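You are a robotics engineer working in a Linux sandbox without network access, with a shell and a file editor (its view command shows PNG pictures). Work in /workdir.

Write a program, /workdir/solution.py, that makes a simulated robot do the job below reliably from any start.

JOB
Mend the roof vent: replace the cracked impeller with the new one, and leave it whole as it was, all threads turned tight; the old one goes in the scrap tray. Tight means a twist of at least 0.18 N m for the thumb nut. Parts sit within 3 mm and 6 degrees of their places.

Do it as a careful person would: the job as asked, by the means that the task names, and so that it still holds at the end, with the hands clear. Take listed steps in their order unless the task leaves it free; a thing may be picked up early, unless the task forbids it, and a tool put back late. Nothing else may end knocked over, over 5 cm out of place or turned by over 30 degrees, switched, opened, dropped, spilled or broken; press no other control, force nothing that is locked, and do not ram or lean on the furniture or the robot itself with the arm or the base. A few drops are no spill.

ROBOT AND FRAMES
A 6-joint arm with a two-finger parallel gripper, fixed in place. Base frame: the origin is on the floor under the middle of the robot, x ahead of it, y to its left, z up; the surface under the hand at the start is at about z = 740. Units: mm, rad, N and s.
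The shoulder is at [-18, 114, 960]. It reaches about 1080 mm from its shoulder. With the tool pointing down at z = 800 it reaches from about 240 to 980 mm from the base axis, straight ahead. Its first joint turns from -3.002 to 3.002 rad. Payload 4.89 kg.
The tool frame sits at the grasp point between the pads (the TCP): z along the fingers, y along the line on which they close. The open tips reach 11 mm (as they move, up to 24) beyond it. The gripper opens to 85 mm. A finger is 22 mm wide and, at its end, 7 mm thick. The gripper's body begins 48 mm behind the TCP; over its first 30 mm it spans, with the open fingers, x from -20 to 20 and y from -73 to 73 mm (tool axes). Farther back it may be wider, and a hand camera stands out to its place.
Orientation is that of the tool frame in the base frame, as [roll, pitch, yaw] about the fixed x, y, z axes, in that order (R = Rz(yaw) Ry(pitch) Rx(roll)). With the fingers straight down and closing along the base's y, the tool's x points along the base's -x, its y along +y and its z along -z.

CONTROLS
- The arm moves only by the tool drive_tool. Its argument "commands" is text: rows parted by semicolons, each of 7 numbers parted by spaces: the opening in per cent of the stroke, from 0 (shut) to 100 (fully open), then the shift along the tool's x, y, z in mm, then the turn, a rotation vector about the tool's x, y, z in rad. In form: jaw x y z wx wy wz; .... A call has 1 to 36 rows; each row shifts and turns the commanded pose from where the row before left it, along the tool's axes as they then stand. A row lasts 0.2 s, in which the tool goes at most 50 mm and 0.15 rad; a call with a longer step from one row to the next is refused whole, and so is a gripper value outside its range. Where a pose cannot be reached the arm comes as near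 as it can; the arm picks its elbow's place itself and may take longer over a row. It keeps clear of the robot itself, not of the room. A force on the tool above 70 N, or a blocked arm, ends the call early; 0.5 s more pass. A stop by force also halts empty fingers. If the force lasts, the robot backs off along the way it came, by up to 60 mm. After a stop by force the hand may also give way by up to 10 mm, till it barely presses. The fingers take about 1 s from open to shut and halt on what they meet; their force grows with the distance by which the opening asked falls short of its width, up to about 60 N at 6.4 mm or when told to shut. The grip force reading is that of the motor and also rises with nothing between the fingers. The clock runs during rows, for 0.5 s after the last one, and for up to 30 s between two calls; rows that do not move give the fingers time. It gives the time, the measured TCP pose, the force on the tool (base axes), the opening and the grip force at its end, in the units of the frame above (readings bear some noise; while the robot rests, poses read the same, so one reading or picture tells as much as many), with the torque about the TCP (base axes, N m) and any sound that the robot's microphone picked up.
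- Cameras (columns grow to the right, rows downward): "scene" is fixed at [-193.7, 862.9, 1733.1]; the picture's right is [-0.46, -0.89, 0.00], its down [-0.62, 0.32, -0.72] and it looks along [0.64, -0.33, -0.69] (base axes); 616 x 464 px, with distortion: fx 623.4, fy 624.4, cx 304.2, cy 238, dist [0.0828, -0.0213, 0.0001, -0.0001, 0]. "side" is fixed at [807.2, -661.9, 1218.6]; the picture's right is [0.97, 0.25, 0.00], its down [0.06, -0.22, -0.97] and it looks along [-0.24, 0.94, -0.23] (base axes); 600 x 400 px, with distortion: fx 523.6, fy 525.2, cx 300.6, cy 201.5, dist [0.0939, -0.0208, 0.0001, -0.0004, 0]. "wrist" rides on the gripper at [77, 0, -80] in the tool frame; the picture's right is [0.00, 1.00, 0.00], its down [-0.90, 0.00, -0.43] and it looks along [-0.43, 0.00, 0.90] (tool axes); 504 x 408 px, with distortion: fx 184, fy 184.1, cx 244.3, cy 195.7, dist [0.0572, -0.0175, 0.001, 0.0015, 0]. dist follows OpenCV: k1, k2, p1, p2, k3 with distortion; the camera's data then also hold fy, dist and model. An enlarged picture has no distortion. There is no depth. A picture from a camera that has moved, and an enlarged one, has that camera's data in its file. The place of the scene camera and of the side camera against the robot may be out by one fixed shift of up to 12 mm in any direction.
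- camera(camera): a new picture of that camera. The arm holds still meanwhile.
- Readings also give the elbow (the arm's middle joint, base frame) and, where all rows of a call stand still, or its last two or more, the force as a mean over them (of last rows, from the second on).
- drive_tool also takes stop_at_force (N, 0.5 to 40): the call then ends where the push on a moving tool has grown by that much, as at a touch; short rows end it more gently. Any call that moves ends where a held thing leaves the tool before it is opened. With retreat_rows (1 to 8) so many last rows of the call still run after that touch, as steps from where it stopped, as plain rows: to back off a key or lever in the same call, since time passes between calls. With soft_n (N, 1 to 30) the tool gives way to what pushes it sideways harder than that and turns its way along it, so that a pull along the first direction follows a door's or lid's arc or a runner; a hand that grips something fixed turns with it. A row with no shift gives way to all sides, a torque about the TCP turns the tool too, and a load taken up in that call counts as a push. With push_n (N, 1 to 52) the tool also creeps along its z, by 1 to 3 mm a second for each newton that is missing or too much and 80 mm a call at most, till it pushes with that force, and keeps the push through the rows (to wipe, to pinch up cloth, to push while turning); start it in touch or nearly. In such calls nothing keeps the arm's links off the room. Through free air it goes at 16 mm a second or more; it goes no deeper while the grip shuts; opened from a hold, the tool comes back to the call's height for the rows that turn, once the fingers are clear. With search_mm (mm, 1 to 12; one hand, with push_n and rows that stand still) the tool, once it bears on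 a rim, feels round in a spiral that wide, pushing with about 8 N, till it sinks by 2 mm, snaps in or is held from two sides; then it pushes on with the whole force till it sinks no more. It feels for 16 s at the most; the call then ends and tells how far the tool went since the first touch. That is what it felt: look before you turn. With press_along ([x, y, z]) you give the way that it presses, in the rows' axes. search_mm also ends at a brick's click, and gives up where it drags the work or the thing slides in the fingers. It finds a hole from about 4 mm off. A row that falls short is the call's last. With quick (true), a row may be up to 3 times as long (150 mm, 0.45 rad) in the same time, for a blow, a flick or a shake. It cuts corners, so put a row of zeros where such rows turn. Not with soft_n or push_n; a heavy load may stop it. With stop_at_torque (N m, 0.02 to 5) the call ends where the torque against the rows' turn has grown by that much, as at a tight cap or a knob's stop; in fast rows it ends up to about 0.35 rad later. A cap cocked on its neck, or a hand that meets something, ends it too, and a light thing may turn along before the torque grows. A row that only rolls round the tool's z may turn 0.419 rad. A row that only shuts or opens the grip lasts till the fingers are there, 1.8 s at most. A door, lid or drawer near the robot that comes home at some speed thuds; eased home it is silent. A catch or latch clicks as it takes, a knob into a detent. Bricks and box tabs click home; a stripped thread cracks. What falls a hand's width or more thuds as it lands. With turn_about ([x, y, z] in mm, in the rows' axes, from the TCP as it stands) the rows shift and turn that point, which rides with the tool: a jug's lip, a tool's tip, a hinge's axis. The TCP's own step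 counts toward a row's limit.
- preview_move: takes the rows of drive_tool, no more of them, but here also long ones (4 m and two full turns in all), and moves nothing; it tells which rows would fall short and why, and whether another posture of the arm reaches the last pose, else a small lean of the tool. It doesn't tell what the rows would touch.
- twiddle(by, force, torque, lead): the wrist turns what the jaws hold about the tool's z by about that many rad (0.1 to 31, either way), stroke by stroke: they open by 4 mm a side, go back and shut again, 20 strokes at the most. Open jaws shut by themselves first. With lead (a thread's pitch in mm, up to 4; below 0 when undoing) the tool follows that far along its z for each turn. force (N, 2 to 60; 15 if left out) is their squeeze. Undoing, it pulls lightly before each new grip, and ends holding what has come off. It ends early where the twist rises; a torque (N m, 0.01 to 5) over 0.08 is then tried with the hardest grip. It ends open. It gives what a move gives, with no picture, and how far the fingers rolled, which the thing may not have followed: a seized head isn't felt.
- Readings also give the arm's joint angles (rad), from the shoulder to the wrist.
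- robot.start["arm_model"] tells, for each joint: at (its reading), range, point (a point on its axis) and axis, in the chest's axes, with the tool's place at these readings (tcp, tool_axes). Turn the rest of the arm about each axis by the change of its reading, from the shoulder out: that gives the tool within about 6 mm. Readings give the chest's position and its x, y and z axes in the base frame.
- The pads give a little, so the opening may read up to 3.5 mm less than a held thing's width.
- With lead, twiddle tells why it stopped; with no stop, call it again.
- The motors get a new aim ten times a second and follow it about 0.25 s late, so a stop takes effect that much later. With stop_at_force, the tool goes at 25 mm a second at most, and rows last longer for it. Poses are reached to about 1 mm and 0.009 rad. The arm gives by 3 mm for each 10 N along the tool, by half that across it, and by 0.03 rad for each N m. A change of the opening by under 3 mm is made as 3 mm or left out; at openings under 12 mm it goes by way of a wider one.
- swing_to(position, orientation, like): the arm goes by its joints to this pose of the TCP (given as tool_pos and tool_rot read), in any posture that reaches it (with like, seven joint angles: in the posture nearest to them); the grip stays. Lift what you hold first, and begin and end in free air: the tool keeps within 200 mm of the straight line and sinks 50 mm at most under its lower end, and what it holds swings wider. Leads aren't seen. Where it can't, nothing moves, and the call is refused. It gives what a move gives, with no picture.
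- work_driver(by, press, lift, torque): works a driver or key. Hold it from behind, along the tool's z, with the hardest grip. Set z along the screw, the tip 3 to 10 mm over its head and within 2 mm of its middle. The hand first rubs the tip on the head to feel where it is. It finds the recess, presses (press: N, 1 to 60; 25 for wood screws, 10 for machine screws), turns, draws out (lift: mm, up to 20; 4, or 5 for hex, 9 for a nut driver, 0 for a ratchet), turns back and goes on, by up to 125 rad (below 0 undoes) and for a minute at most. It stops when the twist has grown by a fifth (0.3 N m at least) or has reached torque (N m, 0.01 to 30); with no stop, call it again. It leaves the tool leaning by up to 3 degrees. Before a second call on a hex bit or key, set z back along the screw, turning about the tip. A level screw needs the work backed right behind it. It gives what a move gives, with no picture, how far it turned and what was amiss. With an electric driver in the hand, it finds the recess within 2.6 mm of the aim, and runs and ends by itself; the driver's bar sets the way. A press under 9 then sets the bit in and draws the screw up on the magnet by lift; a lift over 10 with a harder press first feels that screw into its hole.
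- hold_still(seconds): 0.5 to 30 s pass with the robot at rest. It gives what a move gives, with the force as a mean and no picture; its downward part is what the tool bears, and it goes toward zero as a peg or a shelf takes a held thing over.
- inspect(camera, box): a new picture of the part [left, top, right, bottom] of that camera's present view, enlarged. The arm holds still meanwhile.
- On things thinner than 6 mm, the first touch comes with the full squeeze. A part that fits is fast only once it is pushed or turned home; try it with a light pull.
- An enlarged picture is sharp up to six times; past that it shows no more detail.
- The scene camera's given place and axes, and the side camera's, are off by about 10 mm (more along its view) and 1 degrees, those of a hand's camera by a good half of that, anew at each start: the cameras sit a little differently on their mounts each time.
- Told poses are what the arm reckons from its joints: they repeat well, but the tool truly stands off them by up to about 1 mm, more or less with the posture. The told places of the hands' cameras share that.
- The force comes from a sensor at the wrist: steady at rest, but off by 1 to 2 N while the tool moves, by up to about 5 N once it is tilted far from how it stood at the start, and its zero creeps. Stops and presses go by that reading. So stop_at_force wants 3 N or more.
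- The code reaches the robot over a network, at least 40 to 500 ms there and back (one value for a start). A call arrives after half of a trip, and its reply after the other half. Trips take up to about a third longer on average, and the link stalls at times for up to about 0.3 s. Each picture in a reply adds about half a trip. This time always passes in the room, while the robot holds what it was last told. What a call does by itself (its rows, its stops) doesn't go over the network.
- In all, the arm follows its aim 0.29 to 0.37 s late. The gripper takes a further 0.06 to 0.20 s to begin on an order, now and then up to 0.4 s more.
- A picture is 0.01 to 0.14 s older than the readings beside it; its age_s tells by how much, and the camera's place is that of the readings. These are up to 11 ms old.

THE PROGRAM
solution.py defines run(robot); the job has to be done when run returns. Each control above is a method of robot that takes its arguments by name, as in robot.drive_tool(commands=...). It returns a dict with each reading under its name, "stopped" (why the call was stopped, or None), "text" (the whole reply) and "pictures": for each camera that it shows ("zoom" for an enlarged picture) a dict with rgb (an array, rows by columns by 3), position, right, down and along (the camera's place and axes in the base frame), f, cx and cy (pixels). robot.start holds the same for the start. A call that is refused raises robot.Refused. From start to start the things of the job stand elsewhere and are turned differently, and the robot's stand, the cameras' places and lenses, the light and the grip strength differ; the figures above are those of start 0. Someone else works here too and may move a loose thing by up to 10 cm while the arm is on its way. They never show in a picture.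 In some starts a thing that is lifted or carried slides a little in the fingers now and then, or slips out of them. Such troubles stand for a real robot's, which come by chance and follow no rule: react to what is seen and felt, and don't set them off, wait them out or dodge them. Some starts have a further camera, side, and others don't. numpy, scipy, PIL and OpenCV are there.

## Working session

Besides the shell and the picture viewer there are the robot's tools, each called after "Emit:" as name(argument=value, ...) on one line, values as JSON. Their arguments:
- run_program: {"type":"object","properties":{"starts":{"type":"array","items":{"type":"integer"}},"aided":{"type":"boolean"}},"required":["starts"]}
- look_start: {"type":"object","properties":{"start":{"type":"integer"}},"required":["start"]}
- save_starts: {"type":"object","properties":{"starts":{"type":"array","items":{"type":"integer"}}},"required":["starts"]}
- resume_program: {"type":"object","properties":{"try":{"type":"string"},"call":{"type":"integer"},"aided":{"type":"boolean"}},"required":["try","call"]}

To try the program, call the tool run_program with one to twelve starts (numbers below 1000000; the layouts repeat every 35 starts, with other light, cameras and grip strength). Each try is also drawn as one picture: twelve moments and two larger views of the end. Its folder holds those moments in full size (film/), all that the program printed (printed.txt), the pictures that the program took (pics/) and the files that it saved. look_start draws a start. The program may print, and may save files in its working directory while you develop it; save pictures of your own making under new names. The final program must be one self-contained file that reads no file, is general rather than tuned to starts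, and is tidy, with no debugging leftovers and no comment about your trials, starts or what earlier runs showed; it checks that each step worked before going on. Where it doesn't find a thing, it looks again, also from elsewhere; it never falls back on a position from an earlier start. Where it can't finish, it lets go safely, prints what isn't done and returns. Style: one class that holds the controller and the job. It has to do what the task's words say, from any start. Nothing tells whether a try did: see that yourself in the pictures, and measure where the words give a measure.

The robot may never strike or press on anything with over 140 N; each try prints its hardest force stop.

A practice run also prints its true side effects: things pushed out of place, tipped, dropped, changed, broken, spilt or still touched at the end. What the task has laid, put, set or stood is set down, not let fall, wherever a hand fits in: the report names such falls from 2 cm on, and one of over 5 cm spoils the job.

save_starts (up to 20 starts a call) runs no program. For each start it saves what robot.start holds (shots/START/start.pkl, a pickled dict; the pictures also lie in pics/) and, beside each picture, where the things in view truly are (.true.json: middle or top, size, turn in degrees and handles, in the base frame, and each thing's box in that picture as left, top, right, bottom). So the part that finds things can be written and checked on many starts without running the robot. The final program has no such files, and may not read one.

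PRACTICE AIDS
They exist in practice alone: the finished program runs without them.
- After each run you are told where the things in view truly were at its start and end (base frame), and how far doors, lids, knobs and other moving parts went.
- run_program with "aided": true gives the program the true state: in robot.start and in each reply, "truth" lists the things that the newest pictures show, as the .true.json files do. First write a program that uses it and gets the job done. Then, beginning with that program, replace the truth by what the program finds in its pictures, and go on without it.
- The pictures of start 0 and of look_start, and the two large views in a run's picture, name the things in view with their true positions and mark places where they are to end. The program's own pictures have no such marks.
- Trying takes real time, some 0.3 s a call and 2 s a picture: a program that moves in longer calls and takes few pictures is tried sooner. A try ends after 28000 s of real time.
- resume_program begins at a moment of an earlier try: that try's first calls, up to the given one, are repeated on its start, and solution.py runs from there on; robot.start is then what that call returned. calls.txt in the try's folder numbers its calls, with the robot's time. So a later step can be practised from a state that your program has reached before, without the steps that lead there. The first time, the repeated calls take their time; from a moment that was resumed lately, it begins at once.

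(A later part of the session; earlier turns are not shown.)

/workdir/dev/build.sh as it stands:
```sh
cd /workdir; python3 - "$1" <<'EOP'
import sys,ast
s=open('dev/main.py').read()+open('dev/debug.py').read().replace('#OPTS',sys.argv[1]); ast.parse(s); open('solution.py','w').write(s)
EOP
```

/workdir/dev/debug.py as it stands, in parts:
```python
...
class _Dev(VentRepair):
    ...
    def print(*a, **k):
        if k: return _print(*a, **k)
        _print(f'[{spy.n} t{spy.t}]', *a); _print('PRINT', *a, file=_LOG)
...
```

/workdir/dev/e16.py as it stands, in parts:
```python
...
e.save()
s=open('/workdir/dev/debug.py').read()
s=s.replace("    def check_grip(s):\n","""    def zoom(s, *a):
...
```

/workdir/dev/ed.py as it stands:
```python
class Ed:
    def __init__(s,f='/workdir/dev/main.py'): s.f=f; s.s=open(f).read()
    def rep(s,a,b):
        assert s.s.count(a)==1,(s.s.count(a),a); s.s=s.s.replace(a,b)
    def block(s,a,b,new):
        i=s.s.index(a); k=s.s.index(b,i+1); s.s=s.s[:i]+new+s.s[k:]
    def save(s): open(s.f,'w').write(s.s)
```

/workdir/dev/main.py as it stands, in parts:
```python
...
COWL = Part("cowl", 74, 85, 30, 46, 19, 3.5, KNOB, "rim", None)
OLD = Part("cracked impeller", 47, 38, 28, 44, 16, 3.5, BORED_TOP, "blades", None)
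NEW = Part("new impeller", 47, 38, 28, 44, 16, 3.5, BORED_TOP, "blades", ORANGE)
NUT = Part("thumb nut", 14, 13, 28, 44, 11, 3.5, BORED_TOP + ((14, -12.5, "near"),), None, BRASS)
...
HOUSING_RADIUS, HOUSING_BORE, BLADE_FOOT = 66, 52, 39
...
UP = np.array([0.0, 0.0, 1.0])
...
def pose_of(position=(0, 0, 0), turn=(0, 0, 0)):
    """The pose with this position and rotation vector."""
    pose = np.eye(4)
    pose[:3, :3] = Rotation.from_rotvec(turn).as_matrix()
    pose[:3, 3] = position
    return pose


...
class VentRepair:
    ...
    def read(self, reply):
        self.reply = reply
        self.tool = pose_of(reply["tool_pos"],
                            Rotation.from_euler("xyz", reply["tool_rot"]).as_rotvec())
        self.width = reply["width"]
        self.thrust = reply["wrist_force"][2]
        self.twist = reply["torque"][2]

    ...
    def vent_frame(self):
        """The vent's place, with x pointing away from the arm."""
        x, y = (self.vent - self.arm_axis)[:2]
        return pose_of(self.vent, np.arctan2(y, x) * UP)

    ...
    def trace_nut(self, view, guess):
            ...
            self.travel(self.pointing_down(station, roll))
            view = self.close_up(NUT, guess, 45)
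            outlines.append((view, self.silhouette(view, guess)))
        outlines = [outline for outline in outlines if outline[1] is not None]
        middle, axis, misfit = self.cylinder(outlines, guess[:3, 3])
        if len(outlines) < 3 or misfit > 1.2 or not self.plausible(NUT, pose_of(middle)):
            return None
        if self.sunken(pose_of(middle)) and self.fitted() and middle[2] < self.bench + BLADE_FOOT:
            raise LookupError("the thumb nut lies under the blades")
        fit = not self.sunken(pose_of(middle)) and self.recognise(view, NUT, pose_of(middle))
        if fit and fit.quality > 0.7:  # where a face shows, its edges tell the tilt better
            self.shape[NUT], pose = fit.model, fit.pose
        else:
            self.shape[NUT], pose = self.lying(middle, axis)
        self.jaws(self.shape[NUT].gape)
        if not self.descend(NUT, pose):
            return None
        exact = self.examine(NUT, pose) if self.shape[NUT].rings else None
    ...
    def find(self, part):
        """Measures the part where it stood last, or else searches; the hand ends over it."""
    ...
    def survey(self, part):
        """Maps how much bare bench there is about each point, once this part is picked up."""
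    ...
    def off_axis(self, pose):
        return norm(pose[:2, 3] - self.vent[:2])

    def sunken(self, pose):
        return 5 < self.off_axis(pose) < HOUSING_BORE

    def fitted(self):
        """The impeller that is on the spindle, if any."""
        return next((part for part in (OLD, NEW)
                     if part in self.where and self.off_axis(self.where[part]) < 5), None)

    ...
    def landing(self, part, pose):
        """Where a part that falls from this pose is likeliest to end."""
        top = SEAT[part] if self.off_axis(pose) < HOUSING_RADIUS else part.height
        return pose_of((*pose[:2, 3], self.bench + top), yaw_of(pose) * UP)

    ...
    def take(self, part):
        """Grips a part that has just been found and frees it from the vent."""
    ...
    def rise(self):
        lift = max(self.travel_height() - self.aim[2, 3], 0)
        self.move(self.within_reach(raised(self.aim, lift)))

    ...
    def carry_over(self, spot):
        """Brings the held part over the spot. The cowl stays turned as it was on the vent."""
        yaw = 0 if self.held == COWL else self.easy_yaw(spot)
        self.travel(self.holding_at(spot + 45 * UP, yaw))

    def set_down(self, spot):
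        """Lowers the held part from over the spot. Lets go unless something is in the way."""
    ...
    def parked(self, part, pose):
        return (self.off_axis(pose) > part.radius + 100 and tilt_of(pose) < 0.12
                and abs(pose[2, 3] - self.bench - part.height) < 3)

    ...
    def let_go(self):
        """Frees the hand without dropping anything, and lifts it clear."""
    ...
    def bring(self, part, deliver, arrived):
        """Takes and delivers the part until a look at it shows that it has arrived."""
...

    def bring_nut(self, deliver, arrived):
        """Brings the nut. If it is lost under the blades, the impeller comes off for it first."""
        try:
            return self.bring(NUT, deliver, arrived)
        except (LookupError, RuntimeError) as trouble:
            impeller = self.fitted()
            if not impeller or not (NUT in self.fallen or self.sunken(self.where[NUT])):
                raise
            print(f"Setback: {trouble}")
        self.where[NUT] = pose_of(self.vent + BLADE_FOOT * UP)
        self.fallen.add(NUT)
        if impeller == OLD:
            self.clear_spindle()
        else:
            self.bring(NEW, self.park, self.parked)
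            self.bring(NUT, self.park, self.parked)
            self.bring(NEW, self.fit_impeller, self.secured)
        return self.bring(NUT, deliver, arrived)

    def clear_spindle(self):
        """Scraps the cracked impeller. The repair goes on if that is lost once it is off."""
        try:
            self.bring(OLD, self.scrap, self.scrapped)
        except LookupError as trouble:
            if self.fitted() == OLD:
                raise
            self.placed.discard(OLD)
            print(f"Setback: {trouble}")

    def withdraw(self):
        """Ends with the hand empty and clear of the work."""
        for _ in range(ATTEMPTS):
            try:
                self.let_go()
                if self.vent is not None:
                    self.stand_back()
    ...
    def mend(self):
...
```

```bash
cd /workdir && cp dev/main_v10.py solution.py && cat > dev/e19.py <<'E'
import sys; sys.path.insert(0,'/workdir/dev')
from ed import Ed
e=Ed()
e.rep('''            raise LookupError("the thumb nut lies under the blades")
''','''            self.where[NUT] = pose_of(middle)
            self.fallen.discard(NUT)
            raise LookupError("the thumb nut lies under the blades")
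''')
e.block('''    def bring_nut(self''','''    def clear_spindle''','''    def bring_nut(self, deliver, arrived):
        """Brings the nut. If it is not to be had, what may lie over it is moved away first."""
        try:
            return self.bring(NUT, deliver, arrived)
        except (LookupError, RuntimeError) as trouble:
            lost, last = NUT in self.fallen, self.where[NUT]
            if not lost and self.off_axis(last) <= 5:
                raise
            print(f"Setback: {trouble}")
        if lost or not self.sunken(last):
            self.shift_cowl()
        if self.fitted() and (lost or self.sunken(last)):
            self.clear_housing()
        return self.bring(NUT, deliver, arrived)

    def shift_cowl(self):
        """Moves the parked cowl to another spot, for the nut may have rolled under its hat."""
        def moved(part, pose):
            return self.parked(part, pose) and norm(pose[:3, 3] - before) > part.radius

        before = self.where[COWL][:3, 3]
        self.bring(COWL, self.park, moved)

    def clear_housing(self):
        """Takes the impeller out to get at the nut under it. The new one is then put back."""
        self.where[NUT] = pose_of(self.vent + BLADE_FOOT * UP)
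        self.fallen.add(NUT)
        if self.fitted() == OLD:
            self.clear_spindle()
        else:
            self.bring(NEW, self.park, self.parked)
            self.bring(NUT, self.park, self.parked)
            self.bring(NEW, self.fit_impeller, self.secured)

''')
e.save()
s=open('/workdir/dev/debug.py').read()
s+='''
def covered(j, spy):
    screw, nut = j.screw_on, j.bring_nut
    def covering(deliver, arrived):
        if deliver.__name__ == 'screw_on':
            j.survey(COWL); j.find(NUT); n = j.where[NUT][:3, 3].copy(); n[2] = j.bench
            d = j.vent_frame()[:3, :3] @ np.array([-1, spy.rng.uniform(-.2, .5), 0]); spot = n + 76.5 * d / norm(d)
            for _ in range(3):
                try: j.let_go(); j.find(COWL); j.take(COWL); j.carry_over(spot); j.set_down(spot); j.rise(); break
                except RuntimeError: pass
            if spy.rng.random() < 0.6: j.fallen.add(NUT); j.where[NUT] = j.landing(NUT, pose_of(j.vent + (-60, 0, 0)))
            print('covered', NUT in j.fallen)
        return nut(deliver, arrived)
    j.bring_nut = covering; j.mend()
'''
open('/workdir/dev/debug.py','w').write(s)
E
python dev/e19.py; awk 'length>100' dev/main.py; cp dev/main.py dev/main_v13.py; sh dev/build.sh "EXP='covered'"
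```

```text
(no output)
```

Emit:
run_program(starts=[267,268,269,270], aided=false)

```text
start 267: the program ran to its end; ended at 861 s after 477 calls; force stops 0; side effects: none; picture: runs/057_start267/film.png
truly, at the start (base frame, mm): new impeller middle [384.0, 648.0, 759.0], turned 76.0 degrees; vent cowl middle [597.0, 577.0, 831.0], turned -45.0 degrees; cracked impeller middle [598.0, 576.0, 795.0], turned -45.0 degrees; scrap top [725.0, 435.0, 744.0], turned -45.0 degrees
truly, at the end (base frame, mm): new impeller middle [599.0, 577.0, 795.0], turned 26.0 degrees; vent cowl middle [597.0, 577.0, 831.0], turned -45.0 degrees; cracked impeller middle [727.0, 432.0, 763.0], turned -58.0 degrees; scrap top [725.0, 435.0, 744.0], turned -45.0 degrees; scrap tray middle [725.0, 435.0, 755.0], turned -45.0 degrees; lock collar middle [792.0, 283.0, 748.0], turned -45.0 degrees
[207 t393.6] covered False
[319 t553.8] Setback: the thumb nut is nowhere to be seen
[445 t804.5] Taking the cowl again
[477 t860.5] The vent is mended.

start 268: the program ran to its end; ended at 844 s after 506 calls; force stops 0; side effects: none; picture: runs/057_start268/film.png
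truly, at the start (base frame, mm): new impeller middle [432.0, 525.0, 759.0], turned 85.0 degrees; vent cowl middle [598.0, 647.0, 831.0], turned -45.0 degrees; cracked impeller middle [598.0, 646.0, 795.0], turned -45.0 degrees; scrap top [725.0, 506.0, 744.0], turned -45.0 degrees
truly, at the end (base frame, mm): new impeller middle [597.0, 648.0, 795.0], turned 99.0 degrees; vent cowl middle [598.0, 647.0, 831.0], turned -45.0 degrees; cracked impeller middle [727.0, 502.0, 763.0], turned -58.0 degrees; scrap top [725.0, 506.0, 744.0], turned -45.0 degrees; scrap tray middle [725.0, 506.0, 755.0], turned -45.0 degrees; lock collar middle [792.0, 354.0, 748.0], turned -45.0 degrees; leaflet middle [813.0, 790.0, 873.0], turned -39.0 degrees
[206 t372.3] covered True
[322 t499.3] Setback: the thumb nut is nowhere to be seen
[506 t844.0] The vent is mended.

start 269: the program ran to its end; ended at 776 s after 438 calls; force stops 0; side effects: none; picture: runs/057_start269/film.png
truly, at the start (base frame, mm): new impeller middle [571.0, 699.0, 759.0], turned 153.0 degrees; vent cowl middle [704.0, 541.0, 831.0], turned -45.0 degrees; cracked impeller middle [705.0, 540.0, 795.0], turned -45.0 degrees; scrap top [831.0, 400.0, 744.0], turned -45.0 degrees; scrap tray middle [831.0, 400.0, 755.0], turned -45.0 degrees
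truly, at the end (base frame, mm): new impeller middle [702.0, 541.0, 795.0], turned 171.0 degrees; vent cowl middle [704.0, 541.0, 831.0], turned -45.0 degrees; cracked impeller middle [833.0, 397.0, 763.0], turned -57.0 degrees; scrap top [831.0, 400.0, 744.0], turned -45.0 degrees; scrap tray middle [831.0, 400.0, 755.0], turned -45.0 degrees
[201 t373.5] covered False
[313 t528.8] Setback: the thumb nut is nowhere to be seen
[438 t775.8] The vent is mended.

start 270: the program ran to its end; ended at 705 s after 442 calls; force stops 0; side effects: none; picture: runs/057_start270/film.png
truly, at the start (base frame, mm): new impeller middle [469.0, 824.0, 759.0], turned -63.0 degrees; vent cowl middle [598.0, 647.0, 831.0], turned -45.0 degrees; cracked impeller middle [598.0, 646.0, 795.0], turned -45.0 degrees; scrap top [725.0, 506.0, 744.0], turned -45.0 degrees
truly, at the end (base frame, mm): new impeller middle [598.0, 646.0, 795.0], turned -45.0 degrees; vent cowl middle [598.0, 647.0, 831.0], turned -45.0 degrees; cracked impeller middle [726.0, 502.0, 763.0], turned -58.0 degrees; scrap top [725.0, 506.0, 744.0], turned -45.0 degrees; scrap tray middle [725.0, 506.0, 755.0], turned -45.0 degrees; lock collar middle [792.0, 354.0, 748.0], turned -45.0 degrees; leaflet middle [791.0, 819.0, 873.0], turned -29.0 degrees
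[208 t360.9] covered False
[313 t471.2] Setback: the thumb nut is nowhere to be seen
[442 t705.3] The vent is mended.
```

```bash
cd /workdir && cmp dev/main.py dev/main_v13.py && sh dev/build.sh "EXP='upright'; MAXDROP=2; SALT=5"
```

```text
(no output)
```

Emit:
run_program(starts=[271,272,274], aided=true)

```text
start 271: the program ran to its end; ended at 622 s after 352 calls; force stops 0; side effects: none; picture: runs/058_start271/film.png
truly, at the start (base frame, mm): new impeller middle [526.0, 637.0, 759.0], turned 75.0 degrees; vent cowl middle [668.0, 506.0, 831.0], turned -45.0 degrees; cracked impeller middle [669.0, 505.0, 795.0], turned -45.0 degrees; scrap top [795.0, 364.0, 744.0], turned -45.0 degrees
truly, at the end (base frame, mm): new impeller middle [526.0, 637.0, 759.0], turned 75.0 degrees; thumb nut middle [668.0, 506.0, 821.0], turned -45.0 degrees; vent cowl middle [592.0, 401.0, 784.0], turned 123.0 degrees; cracked impeller middle [669.0, 505.0, 795.0], turned -45.0 degrees; scrap top [795.0, 364.0, 744.0], turned -45.0 degrees; scrap tray middle [795.0, 364.0, 755.0], turned -45.0 degrees; leaflet middle [813.0, 720.0, 873.0], turned -30.0 degrees
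[40 t67.0] FLUNG r337/146
[176 t321.7]     True C[the cowl slipped out of the fingers]C 0
[190 t341.3] FLUNG r336/149
[350 t603.6]     False C[the cowl slipped out of the fingers]the cowl is nowhere to be seen 171

start 272: the program ran to its end; ended at 376 s after 170 calls; force stops 0; side effects: none; picture: runs/058_start272/film.png
truly, at the start (base frame, mm): new impeller middle [521.0, 760.0, 759.0], turned 81.0 degrees; vent cowl middle [668.0, 647.0, 831.0], turned -45.0 degrees; cracked impeller middle [669.0, 646.0, 795.0], turned -45.0 degrees; scrap top [795.0, 506.0, 744.0], turned -45.0 degrees
truly, at the end (base frame, mm): new impeller middle [521.0, 760.0, 759.0], turned 81.0 degrees; thumb nut middle [668.0, 647.0, 821.0], turned -45.0 degrees; vent cowl middle [584.0, 436.0, 782.0], turned 66.0 degrees; cracked impeller middle [669.0, 646.0, 795.0], turned -45.0 degrees; scrap top [795.0, 506.0, 744.0], turned -45.0 degrees; scrap tray middle [795.0, 506.0, 755.0], turned -45.0 degrees; leaflet middle [853.0, 808.0, 873.0], turned -37.0 degrees; lock collar middle [863.0, 354.0, 748.0], turned -45.0 degrees
[42 t83.5] FLUNG r312/180
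[115 t248.9]     True C 0
[129 t273.1] FLUNG r241/149
[168 t370.4]     True C 0

start 274: the program ran to its end; ended at 317 s after 162 calls; force stops 0; side effects: none; picture: runs/058_start274/film.png
truly, at the start (base frame, mm): new impeller middle [376.0, 518.0, 759.0], turned -133.0 degrees; vent cowl middle [562.0, 541.0, 831.0], turned -45.0 degrees; cracked impeller middle [563.0, 540.0, 795.0], turned -45.0 degrees; scrap top [689.0, 400.0, 744.0], turned -45.0 degrees
truly, at the end (base frame, mm): new impeller middle [376.0, 518.0, 759.0], turned -133.0 degrees; thumb nut middle [562.0, 541.0, 821.0], turned -45.0 degrees; vent cowl middle [445.0, 353.0, 782.0], turned -113.0 degrees; cracked impeller middle [563.0, 540.0, 795.0], turned -45.0 degrees; scrap top [689.0, 400.0, 744.0], turned -45.0 degrees; scrap tray middle [689.0, 400.0, 755.0], turned -45.0 degrees; lock collar middle [757.0, 247.0, 748.0], turned -45.0 degrees
[40 t67.7] FLUNG r311/180
[111 t213.9]     True C 0
[125 t234.5] FLUNG r220/149
[160 t313.4]     True C 0
```

```bash
cd /workdir && sh dev/build.sh "EXP='rescue'; PHASE=2; MAXDROP=2; STATIC=(22,42); SALT=12"
```

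```text
(no output)
```

Emit:
run_program(starts=[275,276,277], aided=true)

```text
start 275: the program ran to its end; ended at 922 s after 489 calls; force stops 0; side effects: none; picture: runs/059_start275/film.png
truly, at the start (base frame, mm): new impeller middle [418.0, 589.0, 759.0], turned 79.0 degrees; vent cowl middle [633.0, 541.0, 831.0], turned -45.0 degrees; cracked impeller middle [634.0, 540.0, 795.0], turned -45.0 degrees; scrap top [760.0, 400.0, 744.0], turned -45.0 degrees
truly, at the end (base frame, mm): new impeller middle [632.0, 541.0, 795.0], turned 170.0 degrees; thumb nut middle [505.0, 649.0, 747.0], turned -62.0 degrees; vent cowl middle [478.0, 373.0, 782.0], turned -45.0 degrees; cracked impeller middle [762.0, 396.0, 763.0], turned -55.0 degrees; scrap top [760.0, 400.0, 744.0], turned -45.0 degrees; scrap tray middle [760.0, 400.0, 755.0], turned -45.0 degrees; leaflet middle [856.0, 652.0, 873.0], turned -32.0 degrees
[145 t254.9] Setback: the cracked impeller slipped out of the fingers
[154 t268.7] Taking the cracked impeller again
[219 t388.3] DROP thumb nut 33 -> r 40 z 53 tilt 127
[376 t711.1]     True E[fingers missed the th]E[thumb nut is caught i]wS^E_U^[thumb nut slipped out]w 0
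[393 t739.1] DROP thumb nut 41 -> r 38 z 25 tilt 0
[487 t917.2]     True [thumb nut lies under ]wS^w 0

start 276: the program ran to its end; ended at 754 s after 379 calls; force stops 0; side effects: none; picture: runs/059_start276/film.png
truly, at the start (base frame, mm): new impeller middle [410.0, 533.0, 759.0], turned -128.0 degrees; vent cowl middle [562.0, 612.0, 831.0], turned -45.0 degrees; cracked impeller middle [563.0, 611.0, 795.0], turned -45.0 degrees; scrap top [689.0, 471.0, 744.0], turned -45.0 degrees; red valve middle [816.0, 265.0, 779.0], turned -45.0 degrees; lock collar middle [756.0, 318.0, 748.0], turned -45.0 degrees
truly, at the end (base frame, mm): new impeller middle [561.0, 611.0, 795.0], turned -124.0 degrees; thumb nut middle [382.0, 534.0, 747.0], turned 30.0 degrees; vent cowl middle [491.0, 367.0, 782.0], turned -45.0 degrees; cracked impeller middle [691.0, 467.0, 763.0], turned -59.0 degrees; scrap top [689.0, 471.0, 744.0], turned -45.0 degrees; scrap tray middle [689.0, 471.0, 755.0], turned -45.0 degrees; lock collar middle [756.0, 318.0, 748.0], turned -45.0 degrees
[196 t359.4] DROP thumb nut 27 -> r 38 z 48 tilt 66
[277 t541.2]     True E^U_E_ 0
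[294 t570.5] DROP thumb nut 37 -> r 38 z 48 tilt 61
[377 t749.0]     True E^U_E_ 0

start 277: the program ran to its end; ended at 850 s after 445 calls; force stops 0; side effects: none; picture: runs/059_start277/film.png
truly, at the start (base frame, mm): new impeller middle [467.0, 646.0, 759.0], turned 117.0 degrees; vent cowl middle [668.0, 576.0, 831.0], turned -45.0 degrees; cracked impeller middle [669.0, 575.0, 795.0], turned -45.0 degrees; scrap top [795.0, 435.0, 744.0], turned -45.0 degrees
truly, at the end (base frame, mm): new impeller middle [668.0, 578.0, 795.0], turned 112.0 degrees; thumb nut middle [468.0, 642.0, 747.0], turned 155.0 degrees; vent cowl middle [544.0, 380.0, 782.0], turned -45.0 degrees; cracked impeller middle [798.0, 431.0, 763.0], turned -57.0 degrees; scrap top [795.0, 435.0, 744.0], turned -45.0 degrees; scrap tray middle [795.0, 435.0, 755.0], turned -45.0 degrees; lock collar middle [863.0, 283.0, 748.0], turned -45.0 degrees
[35 t63.1] Setback: the cowl slipped out of the fingers
[43 t72.5] Taking the cowl again
[214 t375.6] DROP thumb nut 26 -> r 31 z 31 tilt 90
[341 t628.7]     True [thumb nut lies under ]wS^E_w 0
[358 t656.2] DROP thumb nut 33 -> r 38 z 48 tilt 67
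[443 t845.4]     True E^[thumb nut slipped out]U_E_ 0
```

```bash
cd /workdir && cp dev/main.py solution.py && python -m py_compile solution.py && wc -l solution.py
```

```text
1542 solution.py
```

Emit:
run_program(starts=[1048,1049,1050,1051,1052,1053,1054,1055,1056,1057,1058,1059], aided=false)

```text
start 1048: the program ran to its end; ended at 542 s after 289 calls; force stops 0; side effects: none; picture: runs/060_start1048/film.png
truly, at the start (base frame, mm): new impeller middle [438.0, 734.0, 759.0], turned 28.0 degrees; vent cowl middle [598.0, 647.0, 831.0], turned -45.0 degrees; cracked impeller middle [598.0, 646.0, 795.0], turned -45.0 degrees; scrap top [725.0, 506.0, 744.0], turned -45.0 degrees
truly, at the end (base frame, mm): new impeller middle [599.0, 648.0, 795.0], turned 27.0 degrees; vent cowl middle [598.0, 647.0, 831.0], turned -45.0 degrees; cracked impeller middle [727.0, 503.0, 763.0], turned -58.0 degrees; scrap top [725.0, 506.0, 744.0], turned -45.0 degrees; scrap tray middle [725.0, 506.0, 755.0], turned -45.0 degrees; lock collar middle [792.0, 354.0, 748.0], turned -45.0 degrees; leaflet middle [796.0, 810.0, 873.0], turned -28.0 degrees
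The vent is mended.

start 1049: the program ran to its end; ended at 668 s after 306 calls; force stops 0; side effects: none; picture: runs/060_start1049/film.png
truly, at the start (base frame, mm): new impeller middle [488.0, 707.0, 759.0], turned 69.0 degrees; vent cowl middle [597.0, 577.0, 831.0], turned -45.0 degrees; cracked impeller middle [598.0, 576.0, 795.0], turned -45.0 degrees; scrap top [725.0, 435.0, 744.0], turned -45.0 degrees
truly, at the end (base frame, mm): new impeller middle [598.0, 577.0, 795.0], turned 26.0 degrees; vent cowl middle [597.0, 577.0, 831.0], turned -45.0 degrees; cracked impeller middle [725.0, 432.0, 763.0], turned -58.0 degrees; scrap top [725.0, 435.0, 744.0], turned -45.0 degrees; scrap tray middle [725.0, 435.0, 755.0], turned -45.0 degrees; leaflet middle [705.0, 767.0, 873.0], turned -40.0 degrees; lock collar middle [792.0, 283.0, 748.0], turned -45.0 degrees
The vent is mended.

start 1050: the program ran to its end; ended at 510 s after 291 calls; force stops 0; side effects: none; picture: runs/060_start1050/film.png
truly, at the start (base frame, mm): new impeller middle [462.0, 475.0, 759.0], turned -95.0 degrees; vent cowl middle [598.0, 576.0, 831.0], turned -45.0 degrees; cracked impeller middle [598.0, 575.0, 795.0], turned -45.0 degrees; scrap top [725.0, 435.0, 744.0], turned -45.0 degrees
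truly, at the end (base frame, mm): new impeller middle [597.0, 575.0, 795.0], turned -117.0 degrees; vent cowl middle [598.0, 576.0, 831.0], turned -45.0 degrees; cracked impeller middle [727.0, 431.0, 763.0], turned -59.0 degrees; scrap top [725.0, 435.0, 744.0], turned -45.0 degrees; scrap tray middle [725.0, 435.0, 755.0], turned -45.0 degrees; leaflet middle [789.0, 722.0, 873.0], turned -51.0 degrees; lock collar middle [792.0, 283.0, 748.0], turned -45.0 degrees
The vent is mended.

start 1051: the program ran to its end; ended at 614 s after 290 calls; force stops 1, the hardest at 70 N; side effects: none; picture: runs/060_start1051/film.png
truly, at the start (base frame, mm): new impeller middle [357.0, 739.0, 759.0], turned -54.0 degrees; vent cowl middle [491.0, 612.0, 831.0], turned -45.0 degrees; cracked impeller middle [492.0, 611.0, 795.0], turned -45.0 degrees; scrap top [619.0, 470.0, 744.0], turned -45.0 degrees; scrap tray middle [619.0, 470.0, 755.0], turned -45.0 degrees
truly, at the end (base frame, mm): new impeller middle [493.0, 611.0, 795.0], turned -45.0 degrees; vent cowl middle [491.0, 612.0, 831.0], turned -45.0 degrees; cracked impeller middle [621.0, 467.0, 763.0], turned -60.0 degrees; scrap top [619.0, 470.0, 744.0], turned -45.0 degrees; scrap tray middle [619.0, 470.0, 755.0], turned -45.0 degrees; lock collar middle [686.0, 318.0, 748.0], turned -45.0 degrees; lock collar middle [733.0, 365.0, 748.0], turned -45.0 degrees; leaflet middle [626.0, 832.0, 873.0], turned -47.0 degrees
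The vent is mended.

start 1052: the program ran to its end; ended at 600 s after 294 calls; force stops 0; side effects: none; picture: runs/060_start1052/film.png
truly, at the start (base frame, mm): new impeller middle [538.0, 726.0, 759.0], turned 45.0 degrees; vent cowl middle [703.0, 612.0, 831.0], turned -45.0 degrees; cracked impeller middle [704.0, 611.0, 795.0], turned -45.0 degrees; scrap top [831.0, 471.0, 744.0], turned -45.0 degrees
truly, at the end (base frame, mm): new impeller middle [705.0, 613.0, 795.0], turned 26.0 degrees; vent cowl middle [703.0, 612.0, 831.0], turned -45.0 degrees; cracked impeller middle [832.0, 467.0, 763.0], turned -57.0 degrees; scrap top [831.0, 471.0, 744.0], turned -45.0 degrees; scrap tray middle [831.0, 471.0, 755.0], turned -45.0 degrees; leaflet middle [930.0, 728.0, 873.0], turned -50.0 degrees; lock collar middle [898.0, 319.0, 748.0], turned -45.0 degrees
The vent is mended.

start 1053: the program ran to its end; ended at 603 s after 310 calls; force stops 0; side effects: none; picture: runs/060_start1053/film.png
truly, at the start (base frame, mm): new impeller middle [410.0, 746.0, 759.0], turned 128.0 degrees; vent cowl middle [562.0, 683.0, 831.0], turned -45.0 degrees; cracked impeller middle [563.0, 682.0, 795.0], turned -45.0 degrees; scrap top [689.0, 541.0, 744.0], turned -45.0 degrees
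truly, at the end (base frame, mm): new impeller middle [561.0, 684.0, 795.0], turned 99.0 degrees; vent cowl middle [562.0, 683.0, 831.0], turned -45.0 degrees; cracked impeller middle [691.0, 539.0, 763.0], turned -58.0 degrees; scrap top [689.0, 541.0, 744.0], turned -45.0 degrees; scrap tray middle [689.0, 541.0, 755.0], turned -45.0 degrees; lock collar middle [756.0, 389.0, 748.0], turned -45.0 degrees; leaflet middle [761.0, 849.0, 873.0], turned -30.0 degrees; lock collar middle [803.0, 436.0, 748.0], turned -45.0 degrees
The vent is mended.

start 1054: the program ran to its end; ended at 571 s after 303 calls; force stops 0; side effects: none; picture: runs/060_start1054/film.png
truly, at the start (base frame, mm): new impeller middle [558.0, 758.0, 759.0], turned 161.0 degrees; vent cowl middle [703.0, 612.0, 831.0], turned -45.0 degrees; cracked impeller middle [704.0, 611.0, 795.0], turned -45.0 degrees; scrap top [831.0, 471.0, 744.0], turned -45.0 degrees
truly, at the end (base frame, mm): new impeller middle [702.0, 612.0, 795.0], turned 170.0 degrees; vent cowl middle [703.0, 612.0, 831.0], turned -46.0 degrees; cracked impeller middle [833.0, 468.0, 763.0], turned -56.0 degrees; scrap top [831.0, 471.0, 744.0], turned -45.0 degrees; scrap tray middle [831.0, 471.0, 755.0], turned -45.0 degrees; lock collar middle [898.0, 319.0, 748.0], turned -45.0 degrees
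The vent is mended.

start 1055: the program ran to its end; ended at 528 s after 286 calls; force stops 0; side effects: none; picture: runs/060_start1055/film.png
truly, at the start (base frame, mm): new impeller middle [450.0, 483.0, 759.0], turned 97.0 degrees; vent cowl middle [668.0, 506.0, 831.0], turned -45.0 degrees; cracked impeller middle [669.0, 505.0, 795.0], turned -45.0 degrees; scrap top [795.0, 364.0, 744.0], turned -45.0 degrees
truly, at the end (base frame, mm): new impeller middle [668.0, 507.0, 795.0], turned 99.0 degrees; vent cowl middle [668.0, 506.0, 831.0], turned -45.0 degrees; cracked impeller middle [797.0, 361.0, 763.0], turned -58.0 degrees; scrap top [795.0, 364.0, 744.0], turned -45.0 degrees; scrap tray middle [795.0, 364.0, 755.0], turned -45.0 degrees; leaflet middle [861.0, 672.0, 873.0], turned -45.0 degrees
The vent is mended.

start 1056: the program ran to its end; ended at 530 s after 300 calls; force stops 0; side effects: none; picture: runs/060_start1056/film.png
truly, at the start (base frame, mm): new impeller middle [510.0, 721.0, 759.0], turned -9.0 degrees; vent cowl middle [668.0, 647.0, 831.0], turned -45.0 degrees; cracked impeller middle [669.0, 646.0, 795.0], turned -45.0 degrees; scrap top [795.0, 506.0, 744.0], turned -45.0 degrees
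truly, at the end (base frame, mm): new impeller middle [669.0, 646.0, 795.0], turned -45.0 degrees; vent cowl middle [668.0, 647.0, 831.0], turned -45.0 degrees; cracked impeller middle [798.0, 502.0, 763.0], turned -57.0 degrees; scrap top [795.0, 506.0, 744.0], turned -45.0 degrees; scrap tray middle [795.0, 506.0, 755.0], turned -45.0 degrees; lock collar middle [863.0, 354.0, 748.0], turned -45.0 degrees; leaflet middle [846.0, 834.0, 873.0], turned -34.0 degrees
The vent is mended.

start 1057: the program ran to its end; ended at 696 s after 340 calls; force stops 0; side effects: none; picture: runs/060_start1057/film.png
truly, at the start (base frame, mm): new impeller middle [509.0, 692.0, 759.0], turned 0.0 degrees; vent cowl middle [704.0, 612.0, 831.0], turned -45.0 degrees; cracked impeller middle [705.0, 611.0, 795.0], turned -45.0 degrees; scrap top [831.0, 470.0, 744.0], turned -45.0 degrees
truly, at the end (base frame, mm): new impeller middle [676.0, 612.0, 801.0], turned -86.0 degrees; thumb nut middle [529.0, 560.0, 747.0], turned -37.0 degrees; vent cowl middle [579.0, 417.0, 782.0], turned -45.0 degrees; cracked impeller middle [732.0, 599.0, 797.0], turned -140.0 degrees; scrap top [831.0, 470.0, 744.0], turned -45.0 degrees; scrap tray middle [831.0, 470.0, 755.0], turned -45.0 degrees; lock collar middle [898.0, 318.0, 748.0], turned -45.0 degrees
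Setback: the cracked impeller slipped out of the fingers
Setback: the cracked impeller is nowhere to be seen
Setback: the hand met something on its way
Gave up: the new impeller is nowhere to be seen.
Not done: scrap the cracked impeller, fit the new impeller, screw the thumb nut tight, snap the cowl on as it was.

start 1058: the program ran to its end; ended at 571 s after 290 calls; force stops 0; side effects: none; picture: runs/060_start1058/film.png
truly, at the start (base frame, mm): new impeller middle [529.0, 698.0, 759.0], turned 96.0 degrees; vent cowl middle [704.0, 612.0, 831.0], turned -45.0 degrees; cracked impeller middle [705.0, 611.0, 795.0], turned -45.0 degrees; scrap top [831.0, 470.0, 744.0], turned -45.0 degrees
truly, at the end (base frame, mm): new impeller middle [703.0, 613.0, 795.0], turned 99.0 degrees; vent cowl middle [704.0, 612.0, 831.0], turned -48.0 degrees; cracked impeller middle [833.0, 467.0, 763.0], turned -56.0 degrees; scrap top [831.0, 470.0, 744.0], turned -45.0 degrees; scrap tray middle [831.0, 470.0, 755.0], turned -45.0 degrees; leaflet middle [824.0, 806.0, 873.0], turned -39.0 degrees
The vent is mended.

start 1059: the program ran to its end; ended at 580 s after 302 calls; force stops 0; side effects: none; picture: runs/060_start1059/film.png
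truly, at the start (base frame, mm): new impeller middle [538.0, 690.0, 759.0], turned 29.0 degrees; vent cowl middle [704.0, 612.0, 831.0], turned -45.0 degrees; cracked impeller middle [705.0, 611.0, 795.0], turned -45.0 degrees; scrap top [831.0, 470.0, 744.0], turned -45.0 degrees
truly, at the end (base frame, mm): new impeller middle [705.0, 613.0, 795.0], turned 26.0 degrees; vent cowl middle [704.0, 612.0, 831.0], turned -45.0 degrees; cracked impeller middle [834.0, 466.0, 763.0], turned -57.0 degrees; scrap top [831.0, 470.0, 744.0], turned -45.0 degrees; scrap tray middle [831.0, 470.0, 755.0], turned -45.0 degrees; lock collar middle [898.0, 318.0, 748.0], turned -45.0 degrees
The vent is mended.
```

```bash
cd /workdir; ls runs | tail -15; cat runs/060_start1057/printed.txt; ls runs/060_start1057 runs/060_start1057/pics | head -100; diff solution.py dev/main.py && echo same
```

```text
059_start275
059_start276
059_start277
060_start1048
060_start1049
060_start1050
060_start1051
060_start1052
060_start1053
060_start1054
060_start1055
060_start1056
060_start1057
060_start1058
060_start1059
Setback: the cracked impeller slipped out of the fingers
Setback: the cracked impeller is nowhere to be seen
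Setback: the hand met something on its way
Gave up: the new impeller is nowhere to be seen.
Not done: scrap the cracked impeller, fit the new impeller, screw the thumb nut tight, snap the cowl on as it was.
runs/060_start1057:
calls.txt
film
film.png
pics
printed.txt
solution.py

runs/060_start1057/pics:
000_scene.json
000_scene.png
000_side.json
000_side.png
000_wrist.json
000_wrist.png
001_scene.json
001_scene.png
002_zoom.json
002_zoom.png
006_zoom.json
006_zoom.png
008_zoom.json
008_zoom.png
011_zoom.json
011_zoom.png
013_zoom.json
013_zoom.png
016_zoom.json
016_zoom.png
019_zoom.json
019_zoom.png
022_zoom.json
022_zoom.png
030_zoom.json
030_zoom.png
034_wrist.json
034_wrist.png
037_zoom.json
037_zoom.png
043_zoom.json
043_zoom.png
055_zoom.json
055_zoom.png
061_zoom.json
061_zoom.png
065_wrist.json
065_wrist.png
069_zoom.json
069_zoom.png
074_zoom.json
074_zoom.png
162_zoom.json
162_zoom.png
168_zoom.json
168_zoom.png
171_wrist.json
171_wrist.png
174_zoom.json
174_zoom.png
175_wrist.json
175_wrist.png
180_zoom.json
180_zoom.png
188_zoom.json
188_zoom.png
190_wrist.json
190_wrist.png
191_zoom.json
191_zoom.png
192_zoom.json
192_zoom.png
193_zoom.json
193_zoom.png
194_zoom.json
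194_zoom.png
196_zoom.json
196_zoom.png
198_wrist.json
198_wrist.png
199_zoom.json
199_zoom.png
200_zoom.json
200_zoom.png
201_zoom.json
201_zoom.png
202_zoom.json
202_zoom.png
203_zoom.json
203_zoom.png
206_wrist.json
206_wrist.png
207_zoom.json
207_zoom.png
208_zoom.json
208_zoom.png
209_zoom.json
209_zoom.png
210_zoom.json
210_zoom.png
211_zoom.json
same
```

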